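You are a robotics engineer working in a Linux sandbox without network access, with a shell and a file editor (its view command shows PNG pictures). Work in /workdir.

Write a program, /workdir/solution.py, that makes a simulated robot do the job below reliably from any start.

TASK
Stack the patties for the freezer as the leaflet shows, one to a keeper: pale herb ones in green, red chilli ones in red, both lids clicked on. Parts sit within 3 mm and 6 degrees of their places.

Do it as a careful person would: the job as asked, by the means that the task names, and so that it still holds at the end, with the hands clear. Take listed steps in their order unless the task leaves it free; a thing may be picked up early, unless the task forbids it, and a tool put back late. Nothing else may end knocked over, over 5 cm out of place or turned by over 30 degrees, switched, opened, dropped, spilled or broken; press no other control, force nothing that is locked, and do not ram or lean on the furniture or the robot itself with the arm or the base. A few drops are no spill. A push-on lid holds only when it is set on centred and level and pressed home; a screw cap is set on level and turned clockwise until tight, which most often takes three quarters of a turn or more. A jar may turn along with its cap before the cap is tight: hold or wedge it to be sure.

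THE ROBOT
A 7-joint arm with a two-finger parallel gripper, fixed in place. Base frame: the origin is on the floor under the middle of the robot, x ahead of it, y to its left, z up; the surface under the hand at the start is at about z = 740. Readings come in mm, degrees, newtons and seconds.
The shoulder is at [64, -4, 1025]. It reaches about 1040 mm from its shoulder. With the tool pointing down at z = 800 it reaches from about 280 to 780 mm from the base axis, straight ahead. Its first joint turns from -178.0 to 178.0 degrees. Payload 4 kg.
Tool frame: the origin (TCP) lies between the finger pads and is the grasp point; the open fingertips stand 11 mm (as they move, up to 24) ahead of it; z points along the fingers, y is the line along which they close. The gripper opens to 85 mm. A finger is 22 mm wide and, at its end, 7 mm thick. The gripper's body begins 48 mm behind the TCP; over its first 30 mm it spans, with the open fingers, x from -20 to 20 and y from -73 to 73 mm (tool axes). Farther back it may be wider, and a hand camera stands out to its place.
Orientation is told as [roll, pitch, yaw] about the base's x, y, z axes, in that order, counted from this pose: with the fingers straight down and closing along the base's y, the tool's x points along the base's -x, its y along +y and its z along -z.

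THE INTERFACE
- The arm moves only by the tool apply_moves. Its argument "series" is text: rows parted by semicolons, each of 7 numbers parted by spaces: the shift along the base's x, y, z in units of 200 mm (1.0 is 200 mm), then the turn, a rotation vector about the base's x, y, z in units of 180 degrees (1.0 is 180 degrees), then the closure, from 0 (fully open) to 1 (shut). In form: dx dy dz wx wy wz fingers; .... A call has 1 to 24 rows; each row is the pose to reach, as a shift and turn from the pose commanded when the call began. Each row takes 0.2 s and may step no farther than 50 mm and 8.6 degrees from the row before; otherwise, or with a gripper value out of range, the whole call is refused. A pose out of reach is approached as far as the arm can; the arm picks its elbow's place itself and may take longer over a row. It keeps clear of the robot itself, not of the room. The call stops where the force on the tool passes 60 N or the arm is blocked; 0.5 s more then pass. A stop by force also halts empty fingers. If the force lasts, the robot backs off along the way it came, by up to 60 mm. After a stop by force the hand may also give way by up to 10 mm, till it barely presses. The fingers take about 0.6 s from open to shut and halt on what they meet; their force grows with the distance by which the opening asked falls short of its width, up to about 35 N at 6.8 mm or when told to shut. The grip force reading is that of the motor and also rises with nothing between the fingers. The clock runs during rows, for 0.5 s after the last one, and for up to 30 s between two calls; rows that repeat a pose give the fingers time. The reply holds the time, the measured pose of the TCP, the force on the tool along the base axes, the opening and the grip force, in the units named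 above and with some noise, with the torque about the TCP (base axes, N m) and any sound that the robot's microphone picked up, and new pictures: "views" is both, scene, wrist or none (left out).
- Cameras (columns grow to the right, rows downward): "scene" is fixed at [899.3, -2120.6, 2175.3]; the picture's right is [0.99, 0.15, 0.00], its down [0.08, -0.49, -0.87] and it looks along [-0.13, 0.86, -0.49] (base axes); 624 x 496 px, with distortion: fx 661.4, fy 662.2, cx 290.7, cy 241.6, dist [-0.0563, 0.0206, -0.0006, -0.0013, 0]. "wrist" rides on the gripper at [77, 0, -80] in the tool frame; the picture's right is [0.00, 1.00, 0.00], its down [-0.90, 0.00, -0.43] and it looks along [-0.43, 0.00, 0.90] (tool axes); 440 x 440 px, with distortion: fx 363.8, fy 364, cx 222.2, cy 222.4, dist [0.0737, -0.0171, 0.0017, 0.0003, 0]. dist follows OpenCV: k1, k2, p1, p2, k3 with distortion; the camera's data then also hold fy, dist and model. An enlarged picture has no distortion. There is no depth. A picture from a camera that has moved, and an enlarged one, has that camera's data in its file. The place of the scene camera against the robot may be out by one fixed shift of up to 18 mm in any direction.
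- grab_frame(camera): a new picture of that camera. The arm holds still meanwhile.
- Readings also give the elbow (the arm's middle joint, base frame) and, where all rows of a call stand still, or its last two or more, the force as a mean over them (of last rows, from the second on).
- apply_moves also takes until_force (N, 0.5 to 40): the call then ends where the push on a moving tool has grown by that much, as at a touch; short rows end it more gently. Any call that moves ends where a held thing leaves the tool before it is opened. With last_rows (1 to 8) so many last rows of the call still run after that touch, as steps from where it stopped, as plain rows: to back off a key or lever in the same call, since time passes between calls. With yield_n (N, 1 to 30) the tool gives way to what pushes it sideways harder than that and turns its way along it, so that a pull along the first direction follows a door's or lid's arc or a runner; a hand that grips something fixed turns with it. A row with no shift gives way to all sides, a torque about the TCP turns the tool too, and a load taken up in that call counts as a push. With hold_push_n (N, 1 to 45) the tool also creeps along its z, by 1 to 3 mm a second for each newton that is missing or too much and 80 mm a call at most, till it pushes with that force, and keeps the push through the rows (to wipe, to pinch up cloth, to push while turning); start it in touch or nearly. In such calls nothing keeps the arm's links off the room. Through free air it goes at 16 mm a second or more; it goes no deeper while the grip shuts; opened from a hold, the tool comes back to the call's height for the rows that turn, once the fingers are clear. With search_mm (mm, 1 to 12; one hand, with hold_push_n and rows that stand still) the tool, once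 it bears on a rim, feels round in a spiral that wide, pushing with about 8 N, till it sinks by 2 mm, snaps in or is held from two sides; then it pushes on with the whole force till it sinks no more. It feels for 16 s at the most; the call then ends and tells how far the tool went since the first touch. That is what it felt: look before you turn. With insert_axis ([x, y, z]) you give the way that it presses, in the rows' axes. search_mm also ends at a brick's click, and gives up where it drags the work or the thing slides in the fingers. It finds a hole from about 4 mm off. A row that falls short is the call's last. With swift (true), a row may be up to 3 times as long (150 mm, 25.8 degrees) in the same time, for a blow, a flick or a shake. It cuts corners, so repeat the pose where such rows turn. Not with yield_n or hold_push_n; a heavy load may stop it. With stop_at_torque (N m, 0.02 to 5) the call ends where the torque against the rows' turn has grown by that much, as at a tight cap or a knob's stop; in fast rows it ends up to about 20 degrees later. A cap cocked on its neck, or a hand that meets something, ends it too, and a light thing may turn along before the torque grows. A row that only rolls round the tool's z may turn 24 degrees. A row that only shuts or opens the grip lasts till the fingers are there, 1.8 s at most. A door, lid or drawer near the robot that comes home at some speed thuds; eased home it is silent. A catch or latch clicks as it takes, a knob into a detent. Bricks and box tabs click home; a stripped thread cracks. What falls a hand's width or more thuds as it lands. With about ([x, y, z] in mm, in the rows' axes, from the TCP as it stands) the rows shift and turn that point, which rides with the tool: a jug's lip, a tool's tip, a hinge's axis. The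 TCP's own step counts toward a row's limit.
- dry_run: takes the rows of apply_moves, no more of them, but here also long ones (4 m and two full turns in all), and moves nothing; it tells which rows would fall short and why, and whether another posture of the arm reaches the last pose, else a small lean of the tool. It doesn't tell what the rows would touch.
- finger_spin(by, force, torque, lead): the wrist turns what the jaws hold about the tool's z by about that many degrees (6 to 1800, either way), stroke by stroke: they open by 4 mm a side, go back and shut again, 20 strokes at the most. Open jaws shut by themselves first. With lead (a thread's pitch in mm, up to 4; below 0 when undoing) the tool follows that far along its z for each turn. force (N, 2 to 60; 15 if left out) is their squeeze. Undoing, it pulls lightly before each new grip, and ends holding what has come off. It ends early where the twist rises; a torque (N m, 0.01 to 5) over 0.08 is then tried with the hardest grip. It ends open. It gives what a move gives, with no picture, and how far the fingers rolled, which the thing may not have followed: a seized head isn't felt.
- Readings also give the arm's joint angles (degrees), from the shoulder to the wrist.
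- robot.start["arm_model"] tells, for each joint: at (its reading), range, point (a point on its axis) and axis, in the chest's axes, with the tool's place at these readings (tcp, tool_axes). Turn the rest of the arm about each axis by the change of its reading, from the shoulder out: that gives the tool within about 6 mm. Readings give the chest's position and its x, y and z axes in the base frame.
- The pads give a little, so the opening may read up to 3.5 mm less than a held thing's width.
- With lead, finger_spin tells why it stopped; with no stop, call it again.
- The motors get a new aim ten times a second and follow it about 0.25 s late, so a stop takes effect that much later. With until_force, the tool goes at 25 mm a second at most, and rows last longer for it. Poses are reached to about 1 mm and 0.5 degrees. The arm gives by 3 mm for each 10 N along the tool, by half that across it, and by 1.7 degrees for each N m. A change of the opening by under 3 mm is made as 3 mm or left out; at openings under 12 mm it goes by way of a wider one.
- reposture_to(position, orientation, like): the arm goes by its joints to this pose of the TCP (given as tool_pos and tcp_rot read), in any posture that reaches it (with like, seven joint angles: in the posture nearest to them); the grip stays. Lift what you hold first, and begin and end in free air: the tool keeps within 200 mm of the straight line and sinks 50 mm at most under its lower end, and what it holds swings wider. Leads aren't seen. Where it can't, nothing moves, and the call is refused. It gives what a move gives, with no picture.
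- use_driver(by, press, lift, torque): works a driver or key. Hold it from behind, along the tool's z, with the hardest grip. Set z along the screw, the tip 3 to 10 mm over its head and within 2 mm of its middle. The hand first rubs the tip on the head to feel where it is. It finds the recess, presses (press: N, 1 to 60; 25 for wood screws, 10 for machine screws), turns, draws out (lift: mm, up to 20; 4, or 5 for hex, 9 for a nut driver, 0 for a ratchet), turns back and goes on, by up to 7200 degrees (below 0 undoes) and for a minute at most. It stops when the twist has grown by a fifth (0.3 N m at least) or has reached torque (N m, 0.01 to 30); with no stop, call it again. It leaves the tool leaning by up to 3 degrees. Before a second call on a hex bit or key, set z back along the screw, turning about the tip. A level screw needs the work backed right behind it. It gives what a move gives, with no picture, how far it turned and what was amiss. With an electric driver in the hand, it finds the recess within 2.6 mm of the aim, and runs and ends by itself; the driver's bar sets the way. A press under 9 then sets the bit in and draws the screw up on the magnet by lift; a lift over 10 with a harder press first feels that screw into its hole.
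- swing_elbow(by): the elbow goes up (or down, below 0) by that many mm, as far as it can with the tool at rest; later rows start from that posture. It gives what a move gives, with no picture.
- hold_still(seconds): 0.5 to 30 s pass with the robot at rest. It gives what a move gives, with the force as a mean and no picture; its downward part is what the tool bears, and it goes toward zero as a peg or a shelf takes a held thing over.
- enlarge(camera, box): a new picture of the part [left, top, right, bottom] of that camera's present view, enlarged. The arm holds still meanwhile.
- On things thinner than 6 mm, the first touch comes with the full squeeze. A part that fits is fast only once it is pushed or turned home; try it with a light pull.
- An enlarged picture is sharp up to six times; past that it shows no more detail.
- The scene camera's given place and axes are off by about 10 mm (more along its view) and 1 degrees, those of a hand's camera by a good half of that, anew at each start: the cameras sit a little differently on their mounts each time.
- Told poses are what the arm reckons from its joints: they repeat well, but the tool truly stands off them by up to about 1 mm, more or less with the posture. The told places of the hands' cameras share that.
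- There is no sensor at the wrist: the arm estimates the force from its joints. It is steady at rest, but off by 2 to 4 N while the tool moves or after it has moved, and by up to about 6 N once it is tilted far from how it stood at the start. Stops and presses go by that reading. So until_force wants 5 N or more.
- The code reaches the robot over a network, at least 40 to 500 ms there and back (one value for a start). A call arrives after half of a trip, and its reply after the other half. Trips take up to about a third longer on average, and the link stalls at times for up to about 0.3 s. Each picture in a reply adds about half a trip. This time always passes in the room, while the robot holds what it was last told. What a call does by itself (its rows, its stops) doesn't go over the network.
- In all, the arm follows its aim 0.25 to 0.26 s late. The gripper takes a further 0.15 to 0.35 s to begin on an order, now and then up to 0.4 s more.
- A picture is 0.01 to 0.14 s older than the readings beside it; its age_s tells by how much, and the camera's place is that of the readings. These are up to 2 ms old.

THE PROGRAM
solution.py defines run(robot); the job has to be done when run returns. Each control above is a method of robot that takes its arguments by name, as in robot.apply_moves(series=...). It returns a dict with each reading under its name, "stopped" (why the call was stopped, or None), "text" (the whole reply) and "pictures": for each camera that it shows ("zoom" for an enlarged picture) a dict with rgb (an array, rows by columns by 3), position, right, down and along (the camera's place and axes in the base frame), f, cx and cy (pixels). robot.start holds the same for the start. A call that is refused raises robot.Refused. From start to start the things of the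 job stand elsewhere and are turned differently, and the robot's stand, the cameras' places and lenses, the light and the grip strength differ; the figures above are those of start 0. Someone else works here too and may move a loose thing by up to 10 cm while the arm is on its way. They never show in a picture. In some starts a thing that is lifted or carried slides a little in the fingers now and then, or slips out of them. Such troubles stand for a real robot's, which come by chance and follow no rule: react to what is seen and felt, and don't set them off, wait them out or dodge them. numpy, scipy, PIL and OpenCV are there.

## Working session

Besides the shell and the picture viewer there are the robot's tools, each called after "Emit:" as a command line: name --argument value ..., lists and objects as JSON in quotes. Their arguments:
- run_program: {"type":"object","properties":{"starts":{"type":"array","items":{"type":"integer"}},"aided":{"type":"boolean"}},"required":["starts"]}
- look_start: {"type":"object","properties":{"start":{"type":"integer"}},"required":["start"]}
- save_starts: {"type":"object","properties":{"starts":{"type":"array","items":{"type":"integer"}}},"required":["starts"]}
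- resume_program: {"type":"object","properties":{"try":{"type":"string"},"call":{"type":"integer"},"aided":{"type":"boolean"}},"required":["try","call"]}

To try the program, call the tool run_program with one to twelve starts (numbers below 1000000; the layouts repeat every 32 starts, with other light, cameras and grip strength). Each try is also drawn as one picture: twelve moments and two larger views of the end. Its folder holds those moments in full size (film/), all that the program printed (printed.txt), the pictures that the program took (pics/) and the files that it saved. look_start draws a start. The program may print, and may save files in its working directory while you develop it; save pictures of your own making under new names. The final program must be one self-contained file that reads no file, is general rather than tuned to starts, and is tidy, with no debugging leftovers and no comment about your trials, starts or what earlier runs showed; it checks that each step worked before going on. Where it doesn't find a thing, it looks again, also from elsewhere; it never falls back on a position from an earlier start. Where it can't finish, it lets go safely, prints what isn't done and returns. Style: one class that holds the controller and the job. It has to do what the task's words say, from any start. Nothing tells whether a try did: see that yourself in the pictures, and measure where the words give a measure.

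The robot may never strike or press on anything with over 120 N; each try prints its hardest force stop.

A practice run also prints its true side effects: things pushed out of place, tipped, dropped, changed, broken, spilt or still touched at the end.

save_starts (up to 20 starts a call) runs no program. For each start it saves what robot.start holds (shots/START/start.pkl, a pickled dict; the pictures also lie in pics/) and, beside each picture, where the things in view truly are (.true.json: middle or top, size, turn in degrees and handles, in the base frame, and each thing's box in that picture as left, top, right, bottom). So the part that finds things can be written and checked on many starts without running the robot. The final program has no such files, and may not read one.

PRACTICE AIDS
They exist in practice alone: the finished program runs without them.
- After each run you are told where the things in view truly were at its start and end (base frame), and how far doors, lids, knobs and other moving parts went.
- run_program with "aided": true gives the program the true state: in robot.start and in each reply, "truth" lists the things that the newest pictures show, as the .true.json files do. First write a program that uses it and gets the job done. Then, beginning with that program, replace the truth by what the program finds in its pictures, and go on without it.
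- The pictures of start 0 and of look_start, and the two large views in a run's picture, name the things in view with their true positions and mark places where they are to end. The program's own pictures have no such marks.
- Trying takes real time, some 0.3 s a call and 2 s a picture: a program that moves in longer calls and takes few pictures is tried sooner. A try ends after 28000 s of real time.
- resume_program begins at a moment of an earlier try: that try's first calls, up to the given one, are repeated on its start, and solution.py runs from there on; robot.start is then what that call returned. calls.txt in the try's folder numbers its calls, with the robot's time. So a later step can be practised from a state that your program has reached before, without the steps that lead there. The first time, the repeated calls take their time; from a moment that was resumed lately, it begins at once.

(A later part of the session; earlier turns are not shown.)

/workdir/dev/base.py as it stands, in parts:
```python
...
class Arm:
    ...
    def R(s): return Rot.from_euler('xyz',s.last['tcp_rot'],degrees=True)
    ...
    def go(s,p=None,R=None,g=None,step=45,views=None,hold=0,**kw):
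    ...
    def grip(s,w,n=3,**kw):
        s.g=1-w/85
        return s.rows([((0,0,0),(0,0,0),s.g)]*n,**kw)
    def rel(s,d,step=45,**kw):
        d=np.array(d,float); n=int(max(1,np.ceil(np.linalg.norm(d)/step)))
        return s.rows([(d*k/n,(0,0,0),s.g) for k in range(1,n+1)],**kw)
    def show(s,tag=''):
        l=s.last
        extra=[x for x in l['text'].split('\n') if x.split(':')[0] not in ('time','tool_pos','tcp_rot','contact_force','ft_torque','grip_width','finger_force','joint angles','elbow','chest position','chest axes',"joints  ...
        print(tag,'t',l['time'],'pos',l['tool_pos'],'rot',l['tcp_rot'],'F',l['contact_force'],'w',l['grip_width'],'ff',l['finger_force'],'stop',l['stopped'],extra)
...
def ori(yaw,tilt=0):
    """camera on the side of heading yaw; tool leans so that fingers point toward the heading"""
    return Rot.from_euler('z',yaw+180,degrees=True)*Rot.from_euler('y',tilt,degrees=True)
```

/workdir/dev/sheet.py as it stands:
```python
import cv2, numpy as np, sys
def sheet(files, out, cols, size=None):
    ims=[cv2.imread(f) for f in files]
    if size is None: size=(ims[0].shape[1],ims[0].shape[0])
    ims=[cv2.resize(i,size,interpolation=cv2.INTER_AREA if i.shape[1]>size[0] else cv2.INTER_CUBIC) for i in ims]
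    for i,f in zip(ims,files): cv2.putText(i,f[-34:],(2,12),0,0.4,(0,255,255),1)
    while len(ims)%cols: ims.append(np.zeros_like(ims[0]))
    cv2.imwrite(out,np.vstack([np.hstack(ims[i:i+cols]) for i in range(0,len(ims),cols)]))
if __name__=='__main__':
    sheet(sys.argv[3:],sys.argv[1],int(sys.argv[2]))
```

Emit:
run_program --starts '[10]' --aided true

```text
start 10: the program ran to its end; ended at 93 s after 43 calls; force stops 0; side effects: none; picture: runs/004_start10/film.png
truly, at the start (base frame, mm): keeper holder middle [469.0, -177.0, 749.0], turned -88.0 degrees; green keeper middle [385.0, -12.0, 758.0], turned 84.0 degrees; herb patty middle [371.0, 251.0, 749.0], turned 3.0 degrees; green keeper middle [328.0, 78.0, 758.0], turned -57.0 degrees; herb patty middle [611.0, 139.0, 756.0], turned -52.0 degrees; green keeper middle [294.0, -21.0, 758.0], turned 0.0 degrees; herb patty middle [592.0, -19.0, 749.0], turned -72.0 degrees; red keeper middle [331.0, -297.0, 758.0], turned 16.0 degrees; chilli patty middle [614.0, -125.0, 749.0], turned -93.0 degrees; red keeper middle [365.0, -398.0, 758.0], turned 73.0 degrees; chilli patty middle [468.0, -578.0, 749.0], turned 21.0 degrees; chilli patty middle [485.0, -417.0, 754.0], turned -63.0 degrees; green lid middle [333.0, -99.0, 752.0], turned 86.0 degrees; red lid middle [320.0, -186.0, 752.0], turned -64.0 degrees; leaflet middle [814.0, -130.0, 873.0], turned -83.0 degrees; patty plate middle [521.0, -398.0, 747.0], turned 88.0 degrees
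truly, at the end (base frame, mm): keeper holder middle [469.0, -177.0, 749.0], turned -88.0 degrees; green keeper middle [385.0, -12.0, 758.0], turned 84.0 degrees; herb patty middle [371.0, 251.0, 749.0], turned 3.0 degrees; green keeper middle [328.0, 78.0, 758.0], turned -57.0 degrees; herb patty middle [611.0, 139.0, 756.0], turned -52.0 degrees; green keeper middle [294.0, -21.0, 758.0], turned 0.0 degrees; red keeper middle [331.0, -297.0, 758.0], turned 16.0 degrees; chilli patty middle [614.0, -125.0, 749.0], turned -93.0 degrees; red keeper middle [365.0, -398.0, 758.0], turned 73.0 degrees; chilli patty middle [468.0, -578.0, 749.0], turned 21.0 degrees; red keeper middle [365.0, -511.0, 758.0], turned -37.0 degrees; chilli patty middle [485.0, -417.0, 754.0], turned -63.0 degrees; red lid middle [320.0, -186.0, 752.0], turned -64.0 degrees; patty plate middle [553.0, 154.0, 747.0], turned 82.0 degrees; patty plate middle [521.0, -398.0, 747.0], turned 88.0 degrees; leaflet middle [814.0, -130.0, 873.0], turned -83.0 degrees
76.7] F [0.3, 1.1, -0.6] w 0.0 ff 31.8 stop None ['mean force: [0.33, 1.24, -0.57]']
 t 77.7 pos [491.9, -105.0, 839.2] rot [1.2, -0.4, -76.7] F [0.3, 1.3, -0.6] w 0.0 ff 31.8 stop None ['out of reach, approached as far as the arm can: row 1 (row 1: joint 6, 7 at its end (1 is at the shoulder); short by 10.0 mm and 8.0 degrees)']
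touch t 84.1 pos [490.7, -105.2, 815.8] rot [1.2, -0.3, -76.2] F [0.1, 0.1, -0.7] w 0.0 ff 31.6 stop None []
still t 85.6 pos [490.6, -105.3, 815.7] rot [1.2, -0.3, -76.2] F [0.1, 0.1, -0.7] w 0.0 ff 31.1 stop None ['mean force: [0.08, 0.12, -0.69]']
would fall short: row 1 (row 1: joint 6, 7 at its end (1 is at the shoulder); short by 499.0 mm and 0.0 degrees; no clear posture reaches the last pose from here)
would fall short: row 1 (row 1: joint 6, 7 at its end (1 is at the shoulder); short by 497.0 mm and 36.0 degrees; another posture of the arm reaches the last pose)
 t 93.0 pos [489.8, -105.3, 816.7] rot [1.2, -0.4, -76.2] F [0.5, 0.1, -0.8] w 85.1 ff 0.1 stop None ['out of reach, approached as far as the arm can: row 1 (row 1: joint 6, 7 at its end (1 is at the shoulder); short by 25.0 mm and 7.0 degrees)']
     keeper holder [469.0, -177.0, 749.0] -88.0 0 [740.0, 758.0] [210.0, 105.0, 18.0] {}
     green keeper [385.0, -12.0, 758.0] 84.0 0 [740.0, 776.0] [60.0, 60.0, 36.0] {}
     herb patty [371.0, 251.0, 749.0] 3.0 0 [740.0, 759.0] [51.0, 51.0, 19.0] {}
     green keeper [328.0, 78.0, 758.0] -57.0 0 [740.0, 776.0] [60.0, 60.0, 36.0] {}
     herb patty [611.0, 139.0, 756.0] -52.0 3 [744.0, 767.0] [51.0, 51.0, 19.0] {}
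     green keeper [294.0, -21.0, 758.0] 0.0 0 [740.0, 776.0] [60.0, 60.0, 36.0] {}
     herb patty [592.0, -19.0, 749.0] -72.0 0 [740.0, 759.0] [51.0, 51.0, 19.0] {}
     red keeper [331.0, -297.0, 758.0] 16.0 0 [740.0, 776.0] [60.0, 60.0, 36.0] {}
     chilli patty [614.0, -125.0, 749.0] -93.0 0 [740.0, 759.0] [51.0, 51.0, 19.0] {}
     red keeper [365.0, -398.0, 758.0] 73.0 0 [740.0, 776.0] [60.0, 60.0, 36.0] {}
     chilli patty [468.0, -578.0, 749.0] 21.0 0 [740.0, 759.0] [51.0, 51.0, 19.0] {}
     chilli patty [485.0, -417.0, 754.0] -63.0 0 [745.0, 764.0] [51.0, 51.0, 19.0] {}
     green lid [333.0, -99.0, 752.0] 86.0 0 [740.0, 764.0] [60.0, 60.0, 24.0] {}
     red lid [320.0, -186.0, 752.0] -64.0 0 [740.0, 764.0] [60.0, 60.0, 24.0] {}
     patty plate [553.0, 154.0, 747.0] 82.0 0 [740.0, 753.0] [190.0, 190.0, 14.0] {}
     patty plate [521.0, -398.0, 747.0] 88.0 0 [740.0, 753.0] [190.0, 190.0, 14.0] {}
```

```bash
cd /workdir && head -c 1500 runs/004_start10/printed.txt; cat >> dev/base.py <<'E'
def home(a,az=0):
    a.go([a.p[0],a.p[1],1120])
    p=[60+400*np.cos(np.radians(az)),400*np.sin(np.radians(az)),1120]
    a.last=a.r.reposture_to(position=[float(v) for v in p],orientation=[float(v) for v in ori(az).as_euler('xyz',degrees=True)],like=[az,10,0,80,0,90,0])
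    a.show('home'); print(a.last['joint angles'], a.last["joints allow a turn about the tool's z of"])
E
cat dev/base.py > solution.py; cat >> solution.py <<'E'
def run(robot):
    a=Arm(robot)
    home(a)
    a.go([480,10,800],ori(0),views='wrist'); a.show(); print(a.last['joint angles'])
    for w in (85,70,60,50,40,20,0):
        a.grip(w,views='wrist' if w in (60,20,0) else 'none'); a.show('w %d'%w)
        a.go([480,10,770],ori(0)); a.show()
        a.rel([0,0,-24],step=1,until_force=5); a.show('touch')
        a.last=robot.hold_still(seconds=0.5); a.show('still')
        a.go([480,10,780],ori(0))
    a.grip(85)
    a.go([480,10,950],ori(0))
    r=robot.dry_run(series='2.3 0 -1 0 0 0 0'); print(r['text'])
    r=robot.dry_run(series='2.3 0 -1 0 -0.2 0 0'); print(r['text'])
    a.go([600,0,1150],ori(0,25),views='wrist'); a.show(); print(a.last['joint angles'])
E
```

```text
 t 2.9 pos [504.8, -110.2, 998.7] rot [0.0, -0.2, -69.2] F [0.5, 2.0, -1.1] w 85.1 ff 0.0 stop None ['out of reach, approached as far as the arm can: row 10 (row 10: joint 6, 7 at its end (1 is at the shoulder); short by 3.0 mm and 6.0 degrees)']
[25.9, 69.4, 119.1, 88.6, -67.5, 117.5, -175.6] [0.0, -360.0]
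 t 4.1 pos [503.3, -110.6, 997.9] rot [0.0, 0.0, -69.2] F [0.5, 1.8, -1.2] w 85.1 ff 0.1 stop None ['out of reach, approached as far as the arm can: row 1 (row 1: joint 6, 7 at its end (1 is at the shoulder); short by 1.0 mm and 8.0 degrees)']
[25.8, 69.4, 118.9, 88.8, -67.3, 117.4, -175.3] [0.0, -360.0]
 t 5.3 pos [502.4, -110.8, 997.0] rot [0.5, -0.1, -69.7] F [-0.1, 1.7, -1.1] w 85.1 ff 0.0 stop None ['out of reach, approached as far as the arm can: row 1 (row 1: joint 6, 7 at its end (1 is at the shoulder); short by 16.0 mm and 8.0 degrees)']
w 85 t 7.0 pos [502.4, -110.8, 997.0] rot [0.5, -0.1, -69.7] F [-0.3, 1.8, -1.0] w 85.1 ff 0.1 stop None ['mean force: [-0.18, 1.76, -1.09]']
 t 8.2 pos [501.4, -110.9, 995.9] rot [0.5, -0.1, -70.2] F [-0.6, 1.5, -1.2] w 85.1 ff 0.0 stop None ['out of reach, approached as far as the arm can: row 1 (row 1: joint 6, 7 at its end (1 is at the shoulder); short by 17.0 mm and 8.0 degrees)']
touch t 13.9 pos [501.4, -110.3, 970.9] rot [0.5, -0.1, -70.2] F [0.6, 1.7, -2.1] w 85.1 ff 0.1 stop None []
still t 15.3 pos [501.4, -110.4, 971.1] rot [0.5, -0.1, -70.2] F [0.7, 1.7, -2.0] w 85.1 ff 0.0 stop None ['mean force: [0.64, 1.77, -2.1]']
```

Emit:
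run_program --starts '[10]' --aided true

```text
start 10: the program crashed; ended at 10 s after 2 calls; force stops 0; side effects: none; picture: runs/005_start10/film.png
truly, at the start (base frame, mm): keeper holder middle [469.0, -177.0, 749.0], turned -88.0 degrees; green keeper middle [385.0, -12.0, 758.0], turned 84.0 degrees; herb patty middle [371.0, 251.0, 749.0], turned 3.0 degrees; green keeper middle [328.0, 78.0, 758.0], turned -57.0 degrees; herb patty middle [611.0, 139.0, 756.0], turned -52.0 degrees; green keeper middle [294.0, -21.0, 758.0], turned 0.0 degrees; herb patty middle [592.0, -19.0, 749.0], turned -72.0 degrees; red keeper middle [331.0, -297.0, 758.0], turned 16.0 degrees; chilli patty middle [614.0, -125.0, 749.0], turned -93.0 degrees; red keeper middle [365.0, -398.0, 758.0], turned 73.0 degrees; chilli patty middle [468.0, -578.0, 749.0], turned 21.0 degrees; chilli patty middle [485.0, -417.0, 754.0], turned -63.0 degrees; green lid middle [333.0, -99.0, 752.0], turned 86.0 degrees; red lid middle [320.0, -186.0, 752.0], turned -64.0 degrees; leaflet middle [814.0, -130.0, 873.0], turned -83.0 degrees; patty plate middle [521.0, -398.0, 747.0], turned 88.0 degrees
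truly, at the end (base frame, mm): keeper holder middle [469.0, -177.0, 749.0], turned -88.0 degrees; green keeper middle [385.0, -12.0, 758.0], turned 84.0 degrees; herb patty middle [371.0, 251.0, 749.0], turned 3.0 degrees; green keeper middle [328.0, 78.0, 758.0], turned -57.0 degrees; herb patty middle [611.0, 139.0, 756.0], turned -52.0 degrees; green keeper middle [294.0, -21.0, 758.0], turned 0.0 degrees; herb patty middle [592.0, -19.0, 749.0], turned -72.0 degrees; red keeper middle [331.0, -297.0, 758.0], turned 16.0 degrees; chilli patty middle [614.0, -125.0, 749.0], turned -93.0 degrees; red keeper middle [365.0, -398.0, 758.0], turned 73.0 degrees; chilli patty middle [468.0, -578.0, 749.0], turned 21.0 degrees; red keeper middle [365.0, -511.0, 758.0], turned -37.0 degrees; chilli patty middle [485.0, -417.0, 754.0], turned -63.0 degrees; green lid middle [333.0, -99.0, 752.0], turned 86.0 degrees; red lid middle [320.0, -186.0, 752.0], turned -64.0 degrees; patty plate middle [553.0, 154.0, 747.0], turned 82.0 degrees
home t 10.0 pos [460.2, -0.1, 1120.3] rot [0.0, 0.1, 179.9] F [-1.3, 1.3, 0.8] w 85.1 ff 0.1 stop None []
Traceback (most recent call last):
  File "solution.py", line 48, in run
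    home(a)
    ~~~~^^^
  File "solution.py", line 45, in home
    a.show('home'); print(a.last['joint angles'], a.last["joints allow a turn about the tool's z of"])
                                                  ~~~~~~^^^^^^^^^^^^^^^^^^^^^^^^^^^^^^^^^^^^^^^^^^^^^
KeyError: "joints allow a turn about the tool's z of"
```

```bash
cd /workdir && cat runs/005_start10/printed.txt | cut -c1-230; python3 dev/sheet.py dev/a.png 3 $(ls runs/005_start10/pics/*wrist.png)
```

```text
home t 10.0 pos [460.2, -0.1, 1120.3] rot [0.0, 0.1, 179.9] F [-1.3, 1.3, 0.8] w 85.1 ff 0.1 stop None []
Traceback (most recent call last):
  File "solution.py", line 48, in run
    home(a)
    ~~~~^^^
  File "solution.py", line 45, in home
    a.show('home'); print(a.last['joint angles'], a.last["joints allow a turn about the tool's z of"])
                                                  ~~~~~~^^^^^^^^^^^^^^^^^^^^^^^^^^^^^^^^^^^^^^^^^^^^^
KeyError: "joints allow a turn about the tool's z of"
```

View /workdir/dev/a.png

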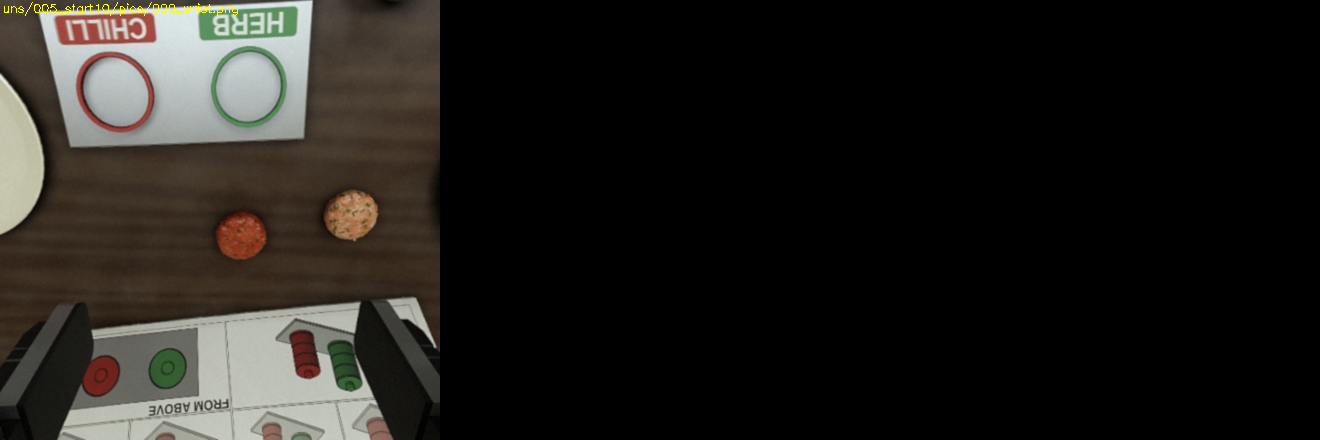

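```bash
cd /workdir && sed -i "s/, a.last\[\"joints allow a turn about the tool's z of\"\]//" dev/base.py solution.py
```

```text
(no output)
```

Emit:
run_program --starts '[10]' --aided true

```text
start 10: the program ran to its end; ended at 88 s after 43 calls; force stops 0; side effects: none; picture: runs/006_start10/film.png
truly, at the start (base frame, mm): keeper holder middle [469.0, -177.0, 749.0], turned -88.0 degrees; green keeper middle [385.0, -12.0, 758.0], turned 84.0 degrees; herb patty middle [371.0, 251.0, 749.0], turned 3.0 degrees; green keeper middle [328.0, 78.0, 758.0], turned -57.0 degrees; herb patty middle [611.0, 139.0, 756.0], turned -52.0 degrees; green keeper middle [294.0, -21.0, 758.0], turned 0.0 degrees; herb patty middle [592.0, -19.0, 749.0], turned -72.0 degrees; red keeper middle [331.0, -297.0, 758.0], turned 16.0 degrees; chilli patty middle [614.0, -125.0, 749.0], turned -93.0 degrees; red keeper middle [365.0, -398.0, 758.0], turned 73.0 degrees; chilli patty middle [468.0, -578.0, 749.0], turned 21.0 degrees; chilli patty middle [485.0, -417.0, 754.0], turned -63.0 degrees; green lid middle [333.0, -99.0, 752.0], turned 86.0 degrees; red lid middle [320.0, -186.0, 752.0], turned -64.0 degrees; leaflet middle [814.0, -130.0, 873.0], turned -83.0 degrees; patty plate middle [521.0, -398.0, 747.0], turned 88.0 degrees
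truly, at the end (base frame, mm): keeper holder middle [469.0, -177.0, 749.0], turned -88.0 degrees; green keeper middle [385.0, -12.0, 758.0], turned 84.0 degrees; herb patty middle [371.0, 251.0, 749.0], turned 3.0 degrees; green keeper middle [328.0, 78.0, 758.0], turned -57.0 degrees; herb patty middle [611.0, 139.0, 756.0], turned -52.0 degrees; green keeper middle [294.0, -21.0, 758.0], turned 0.0 degrees; herb patty middle [592.0, -19.0, 749.0], turned -72.0 degrees; red keeper middle [331.0, -297.0, 758.0], turned 16.0 degrees; chilli patty middle [614.0, -125.0, 749.0], turned -93.0 degrees; red keeper middle [365.0, -398.0, 758.0], turned 73.0 degrees; chilli patty middle [468.0, -578.0, 749.0], turned 21.0 degrees; red keeper middle [365.0, -511.0, 758.0], turned -37.0 degrees; chilli patty middle [485.0, -417.0, 754.0], turned -63.0 degrees; green lid middle [333.0, -99.0, 752.0], turned 86.0 degrees; red lid middle [320.0, -186.0, 752.0], turned -64.0 degrees; leaflet middle [814.0, -130.0, 873.0], turned -83.0 degrees
1] rot [-0.1, 0.2, 179.9] F [0.9, -0.6, -1.3] w 40.3 ff 0.2 stop None []
touch t 59.5 pos [480.6, 9.7, 762.4] rot [0.0, 0.1, 179.9] F [-0.4, 0.5, -0.2] w 40.3 ff 0.0 stop stopped in row 10: the force on the tool changed by as much as was asked; the commanded pose now lies on the row's line, as far along as the tool got ["stopped in row 10: the force on the tool changed by as much as was asked; the commanded pose now lies on the row's line, as far along as the tool got"]
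still t 61.0 pos [480.8, 9.7, 762.4] rot [-0.1, 0.1, 179.9] F [0.1, 0.4, -0.8] w 40.3 ff 0.0 stop None ['mean force: [-0.17, 0.4, -0.72]']
w 20 t 64.1 pos [479.6, 9.8, 779.7] rot [0.4, 0.2, 179.9] F [0.7, 1.2, -1.0] w 20.4 ff 0.1 stop None ['mean force: [0.68, 1.31, -1.0]']
 t 65.5 pos [480.3, 10.4, 770.2] rot [-0.1, 0.1, 179.9] F [0.4, 1.1, -1.6] w 20.4 ff 0.0 stop None []
touch t 68.3 pos [479.6, 10.5, 763.9] rot [0.0, 0.1, 179.9] F [1.5, 0.9, -1.1] w 20.4 ff 0.2 stop stopped in row 10: the force on the tool changed by as much as was asked; the commanded pose now lies on the row's line, as far along as the tool got ["stopped in row 10: the force on the tool changed by as much as was asked; the commanded pose now lies on the row's line, as far along as the tool got"]
still t 69.8 pos [479.7, 10.4, 764.0] rot [-0.1, 0.1, 179.9] F [1.6, 1.1, -1.4] w 20.4 ff 0.0 stop None ['mean force: [1.53, 0.97, -1.46]']
w 0 t 73.0 pos [480.2, 10.5, 780.0] rot [0.0, -0.4, -179.6] F [0.3, 1.3, -2.2] w 0.0 ff 30.9 stop None ['mean force: [0.29, 1.34, -2.21]']
 t 74.4 pos [479.6, 8.9, 770.2] rot [-0.1, 0.1, 179.9] F [1.2, 2.2, -1.3] w 0.0 ff 30.7 stop None []
touch t 77.2 pos [480.0, 9.0, 763.8] rot [-0.1, 0.1, 179.9] F [-0.5, 1.3, 0.3] w 0.0 ff 30.8 stop stopped in row 9: the force on the tool changed by as much as was asked; the commanded pose now lies on the row's line, as far along as the tool got ["stopped in row 9: the force on the tool changed by as much as was asked; the commanded pose now lies on the row's line, as far along as the tool got"]
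still t 78.6 pos [479.9, 9.0, 763.8] rot [-0.1, 0.1, 179.9] F [-0.8, 1.3, -0.1] w 0.0 ff 31.0 stop None ['mean force: [-0.76, 1.27, -0.11]']
would fall short: row 1 (row 1: joint 4 at its end (1 is at the shoulder); short by 165.0 mm and 0.0 degrees; no clear posture reaches the last pose from here)
every row is in reach
 t 87.2 pos [599.5, -0.4, 1150.2] rot [0.1, 24.4, 179.9] F [0.5, 2.5, -1.3] w 85.1 ff 0.0 stop None []
[0.5, 13.3, 0.8, 77.1, -0.2, 65.2, 0.2]
```

```bash
cd /workdir && cat runs/006_start10/printed.txt | cut -c1-230; python3 dev/sheet.py dev/a.png 3 $(ls runs/006_start10/pics/*wrist.png)
```

```text
home t 10.0 pos [459.6, 0.2, 1120.2] rot [0.1, -0.1, 179.9] F [-1.6, 0.5, -0.2] w 85.1 ff 0.1 stop None []
[0.5, 11.8, 0.7, 79.5, 0.0, 88.9, 0.1]
 t 12.7 pos [480.7, 10.4, 799.3] rot [0.1, -0.2, 179.9] F [-0.6, 2.0, -0.2] w 85.1 ff 0.0 stop None []
[1.5, 35.4, 0.3, 110.1, -0.1, 34.7, -1.3]
w 85 t 14.5 pos [480.7, 10.2, 799.7] rot [0.1, -0.1, 179.9] F [-0.5, 2.0, -0.3] w 85.1 ff 0.0 stop None ['mean force: [-0.5, 1.98, -0.32]']
 t 15.6 pos [479.9, 10.0, 769.8] rot [-0.4, 0.3, -179.7] F [0.1, 1.4, -0.8] w 85.1 ff 0.0 stop None []
touch t 21.3 pos [479.8, 10.0, 750.9] rot [-0.1, 0.3, -179.7] F [0.0, 2.1, 0.5] w 85.1 ff 0.0 stop stopped in row 23: the force on the tool changed by as much as was asked; the commanded pose now lies on the row's line, as far alo
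still t 22.8 pos [479.9, 9.9, 750.9] rot [-0.2, 0.3, -179.7] F [-0.1, 1.9, 0.3] w 85.1 ff 0.1 stop None ['mean force: [-0.17, 2.06, 0.31]']
w 70 t 25.8 pos [479.7, 9.4, 779.7] rot [-0.1, -0.2, 179.8] F [-0.3, 0.6, -1.3] w 69.9 ff 0.1 stop None ['mean force: [-0.43, 0.7, -1.27]']
 t 26.9 pos [479.9, 10.6, 769.4] rot [-0.1, -0.2, -179.8] F [0.6, 0.7, 0.6] w 69.9 ff 0.1 stop None []
touch t 31.6 pos [480.5, 10.5, 756.1] rot [0.0, -0.1, -179.8] F [0.5, 1.3, 0.2] w 70.3 ff 0.1 stop stopped in row 19: the force on the tool changed by as much as was asked; the commanded pose now lies on the row's line, as far alo
still t 33.1 pos [480.7, 10.4, 756.1] rot [0.0, 0.0, -179.8] F [0.9, 1.2, 0.1] w 70.3 ff 0.0 stop None ['mean force: [0.8, 1.35, 0.1]']
w 60 t 36.2 pos [479.1, 10.1, 780.1] rot [0.0, 0.0, 179.7] F [-1.0, 1.0, -1.2] w 59.9 ff 0.0 stop None ['mean force: [-0.87, 1.09, -1.19]']
 t 37.5 pos [479.7, 10.0, 769.6] rot [0.0, -0.1, -179.8] F [-0.5, 1.2, -1.2] w 59.9 ff 0.2 stop None []
touch t 41.3 pos [480.8, 10.2, 759.0] rot [0.0, 0.0, -179.8] F [-0.2, 1.1, -0.7] w 60.3 ff 0.0 stop stopped in row 14: the force on the tool changed by as much as was asked; the commanded pose now lies on the row's line, as far al
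still t 42.7 pos [480.8, 10.2, 759.0] rot [0.0, 0.0, -179.8] F [-0.3, 1.0, -0.9] w 60.3 ff 0.0 stop None ['mean force: [-0.28, 1.02, -0.89]']
w 50 t 45.9 pos [479.8, 10.0, 779.1] rot [0.0, 0.0, -179.8] F [-0.7, 0.8, -1.5] w 50.3 ff 0.1 stop None ['mean force: [-0.74, 0.82, -1.43]']
 t 47.0 pos [480.0, 10.1, 771.0] rot [0.0, 0.0, 179.7] F [0.3, 1.1, -1.0] w 50.0 ff 0.1 stop None []
touch t 50.6 pos [479.8, 10.0, 760.7] rot [0.0, 0.0, 179.7] F [-0.4, 1.4, -0.5] w 50.3 ff 0.1 stop stopped in row 13: the force on the tool changed by as much as was asked; the commanded pose now lies on the row's line, as far alo
still t 52.1 pos [479.9, 10.0, 760.7] rot [0.0, 0.0, 179.7] F [-0.3, 1.3, -0.8] w 50.3 ff 0.1 stop None ['mean force: [-0.25, 1.26, -0.79]']
w 40 t 55.2 pos [479.5, 9.7, 780.6] rot [0.0, -0.1, -179.8] F [0.5, -0.3, -2.6] w 40.3 ff 0.0 stop None ['mean force: [0.59, -0.32, -2.59]']
 t 56.6 pos [480.7, 9.5, 769.1] rot [-0.1, 0.2, 179.9] F [0.9, -0.6, -1.3] w 40.3 ff 0.2 stop None []
touch t 59.5 pos [480.6, 9.7, 762.4] rot [0.0, 0.1, 179.9] F [-0.4, 0.5, -0.2] w 40.3 ff 0.0 stop stopped in row 10: the force on the tool changed by as much as was asked; the commanded pose now lies on the row's line, as far alon
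still t 61.0 pos [480.8, 9.7, 762.4] rot [-0.1, 0.1, 179.9] F [0.1, 0.4, -0.8] w 40.3 ff 0.0 stop None ['mean force: [-0.17, 0.4, -0.72]']
w 20 t 64.1 pos [479.6, 9.8, 779.7] rot [0.4, 0.2, 179.9] F [0.7, 1.2, -1.0] w 20.4 ff 0.1 stop None ['mean force: [0.68, 1.31, -1.0]']
 t 65.5 pos [480.3, 10.4, 770.2] rot [-0.1, 0.1, 179.9] F [0.4, 1.1, -1.6] w 20.4 ff 0.0 stop None []
touch t 68.3 pos [479.6, 10.5, 763.9] rot [0.0, 0.1, 179.9] F [1.5, 0.9, -1.1] w 20.4 ff 0.2 stop stopped in row 10: the force on the tool changed by as much as was asked; the commanded pose now lies on the row's line, as far alon
still t 69.8 pos [479.7, 10.4, 764.0] rot [-0.1, 0.1, 179.9] F [1.6, 1.1, -1.4] w 20.4 ff 0.0 stop None ['mean force: [1.53, 0.97, -1.46]']
w 0 t 73.0 pos [480.2, 10.5, 780.0] rot [0.0, -0.4, -179.6] F [0.3, 1.3, -2.2] w 0.0 ff 30.9 stop None ['mean force: [0.29, 1.34, -2.21]']
 t 74.4 pos [479.6, 8.9, 770.2] rot [-0.1, 0.1, 179.9] F [1.2, 2.2, -1.3] w 0.0 ff 30.7 stop None []
touch t 77.2 pos [480.0, 9.0, 763.8] rot [-0.1, 0.1, 179.9] F [-0.5, 1.3, 0.3] w 0.0 ff 30.8 stop stopped in row 9: the force on the tool changed by as much as was asked; the commanded pose now lies on the row's line, as far along
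still t 78.6 pos [479.9, 9.0, 763.8] rot [-0.1, 0.1, 179.9] F [-0.8, 1.3, -0.1] w 0.0 ff 31.0 stop None ['mean force: [-0.76, 1.27, -0.11]']
would fall short: row 1 (row 1: joint 4 at its end (1 is at the shoulder); short by 165.0 mm and 0.0 degrees; no clear posture reaches the last pose from here)
every row is in reach
 t 87.2 pos [599.5, -0.4, 1150.2] rot [0.1, 24.4, 179.9] F [0.5, 2.5, -1.3] w 85.1 ff 0.0 stop None []
[0.5, 13.3, 0.8, 77.1, -0.2, 65.2, 0.2]
```

View /workdir/dev/a.png

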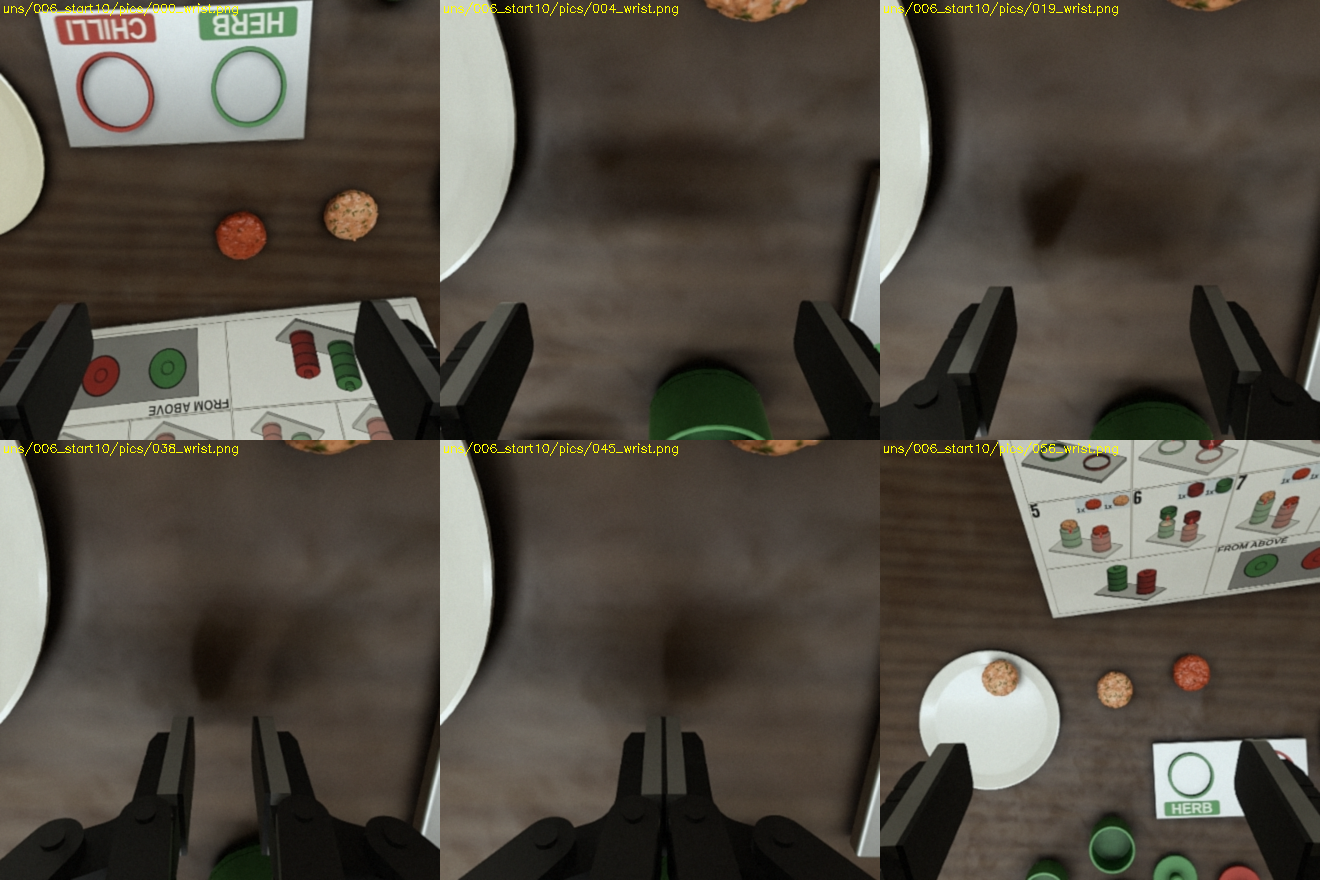

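```bash
cd /workdir && cat >> dev/base.py <<'E'
LOG=[]
def keep(a,tag,cam='wrist',r=None):
    r=r or a.last
    LOG.append(dict(tag=tag,pic=r['pictures'][cam],p=a.p,R=a.R.as_matrix(),w=a.last['grip_width'],truth=r.get('truth')))
def dump(name='log.pkl'):
    pickle.dump(LOG,open(name,'wb'))
def tip(w):
    s=np.sin(np.radians(-6))+w/2/57
    return 11+57*(np.sqrt(1-s*s)-np.cos(np.radians(39.8)))
def view_pose(target,R,dist,v=0):
    """TCP so that the camera sees target at dist on its axis"""
    M=R.as_matrix()@np.diag([-1.,1,-1])
    al=M@np.array([-0.43,0,0.903]); dn=M@np.array([-0.903,0,-0.43])
    return np.array(target)-dist*(al+v*dn)-M@np.array([77,0,-80])
E
cat dev/base.py > solution.py; cat >> solution.py <<'E'
def run(robot):
    a=Arm(robot)
    home(a)
    T=[475,-177,758]
    for yaw,tilt,d in [(-20,0,260),(-20,0,190),(-110,0,260),(-110,0,190),(-20,20,300),(70,0,260),(70,0,190),(130,0,230),(-20,0,400)]:
        a.go(view_pose(T,ori(yaw,tilt),d),ori(yaw,tilt),views='wrist',hold=1); a.show(); keep(a,'holder')
    T=[350,-50,760]
    for yaw,tilt,d in [(-20,0,260),(-80,0,220),(60,0,220),(0,-25,260),(0,-45,240)]:
        a.go(view_pose(T,ori(yaw,tilt),d),ori(yaw,tilt),views='wrist',hold=1); a.show(); keep(a,'keeper')
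    r=robot.enlarge(camera='wrist',box=[60,100,260,300]); keep(a,'z','zoom',r)
    r=robot.enlarge(camera='wrist',box=[200,100,400,300]); keep(a,'z','zoom',r)
    dump()
E
```

```text
(no output)
```

Emit:
run_program --starts '[10]' --aided true

```text
start 10: the program ran to its end; ended at 55 s after 18 calls; force stops 0; side effects: none; picture: runs/007_start10/film.png
truly, at the start (base frame, mm): keeper holder middle [469.0, -177.0, 749.0], turned -88.0 degrees; green keeper middle [385.0, -12.0, 758.0], turned 84.0 degrees; herb patty middle [371.0, 251.0, 749.0], turned 3.0 degrees; green keeper middle [328.0, 78.0, 758.0], turned -57.0 degrees; herb patty middle [611.0, 139.0, 756.0], turned -52.0 degrees; green keeper middle [294.0, -21.0, 758.0], turned 0.0 degrees; herb patty middle [592.0, -19.0, 749.0], turned -72.0 degrees; red keeper middle [331.0, -297.0, 758.0], turned 16.0 degrees; chilli patty middle [614.0, -125.0, 749.0], turned -93.0 degrees; red keeper middle [365.0, -398.0, 758.0], turned 73.0 degrees; chilli patty middle [468.0, -578.0, 749.0], turned 21.0 degrees; chilli patty middle [485.0, -417.0, 754.0], turned -63.0 degrees; green lid middle [333.0, -99.0, 752.0], turned 86.0 degrees; red lid middle [320.0, -186.0, 752.0], turned -64.0 degrees; leaflet middle [814.0, -130.0, 873.0], turned -83.0 degrees; patty plate middle [521.0, -398.0, 747.0], turned 88.0 degrees
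truly, at the end (base frame, mm): keeper holder middle [469.0, -177.0, 749.0], turned -88.0 degrees; green keeper middle [385.0, -12.0, 758.0], turned 84.0 degrees; herb patty middle [371.0, 251.0, 749.0], turned 3.0 degrees; green keeper middle [328.0, 78.0, 758.0], turned -57.0 degrees; herb patty middle [611.0, 139.0, 756.0], turned -52.0 degrees; green keeper middle [294.0, -21.0, 758.0], turned 0.0 degrees; herb patty middle [592.0, -19.0, 749.0], turned -72.0 degrees; chilli patty middle [468.0, -578.0, 749.0], turned 21.0 degrees; red keeper middle [365.0, -511.0, 758.0], turned -37.0 degrees; green lid middle [333.0, -99.0, 752.0], turned 86.0 degrees; red lid middle [320.0, -186.0, 752.0], turned -64.0 degrees; patty plate middle [553.0, 154.0, 747.0], turned 82.0 degrees; leaflet middle [814.0, -130.0, 873.0], turned -83.0 degrees; patty plate middle [521.0, -398.0, 747.0], turned 88.0 degrees
home t 10.0 pos [459.6, 0.2, 1120.2] rot [0.1, -0.1, 179.9] F [-1.6, 0.5, -0.2] w 85.1 ff 0.1 stop None []
[0.5, 11.8, 0.7, 79.5, 0.0, 88.9, 0.1]
 t 12.6 pos [508.0, -189.9, 912.1] rot [-0.3, 0.2, 160.2] F [-0.5, 1.9, -0.8] w 85.1 ff 0.1 stop None []
 t 14.4 pos [479.0, -177.7, 849.8] rot [0.3, -0.1, 159.8] F [-0.8, 1.2, -0.2] w 85.1 ff 0.1 stop None []
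 t 18.2 pos [463.8, -210.2, 914.0] rot [-0.2, 0.1, 70.1] F [-0.3, 0.5, -1.3] w 85.1 ff 0.0 stop None []
 t 20.0 pos [473.2, -180.2, 848.6] rot [0.1, 0.1, 70.2] F [0.2, 0.4, -0.8] w 85.1 ff 0.0 stop None []
 t 23.9 pos [459.9, -172.1, 955.6] rot [0.1, 19.9, 159.7] F [-0.5, -0.5, -0.2] w 85.1 ff 0.1 stop None []
 t 27.6 pos [486.5, -144.1, 912.4] rot [-0.2, 0.0, -109.8] F [0.5, -0.1, 0.0] w 85.1 ff 0.1 stop None []
 t 29.4 pos [476.1, -172.7, 849.3] rot [-0.3, 0.0, -110.0] F [0.0, 1.8, -2.2] w 85.1 ff 0.0 stop None []
 t 32.4 pos [461.1, -160.8, 886.3] rot [0.4, -0.3, -50.2] F [-0.4, 0.2, -1.0] w 85.1 ff 0.1 stop None []
 t 37.5 pos [564.9, -209.2, 1039.3] rot [0.1, 0.2, 159.9] F [-1.3, 1.2, -1.4] w 85.1 ff 0.1 stop None []
 t 40.1 pos [382.4, -62.0, 914.4] rot [-0.3, 0.2, 160.0] F [0.5, 1.1, -1.3] w 85.1 ff 0.1 stop None []
 t 43.0 pos [352.7, -67.7, 879.1] rot [0.1, -0.4, 100.2] F [1.6, 1.3, -0.7] w 85.1 ff 0.1 stop None []
 t 48.0 pos [359.5, -34.0, 879.0] rot [0.2, 0.1, -120.1] F [0.0, 0.9, -1.2] w 85.1 ff 0.1 stop None []
 t 51.1 pos [446.5, -50.9, 884.8] rot [-0.2, -25.0, -180.0] F [-0.3, -0.1, -0.3] w 85.1 ff 0.1 stop None []
 t 53.1 pos [465.1, -49.0, 838.0] rot [0.3, -45.0, 179.7] F [0.7, -0.4, -1.7] w 85.1 ff 0.0 stop None []
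```

```bash
cd /workdir && ls runs/007_start10; python3 dev/sheet.py dev/a.png 4 $(ls runs/007_start10/pics/*.png | grep -v 000_)
```

```text
calls.txt
film
film.png
log.pkl
pics
printed.txt
solution.py
```

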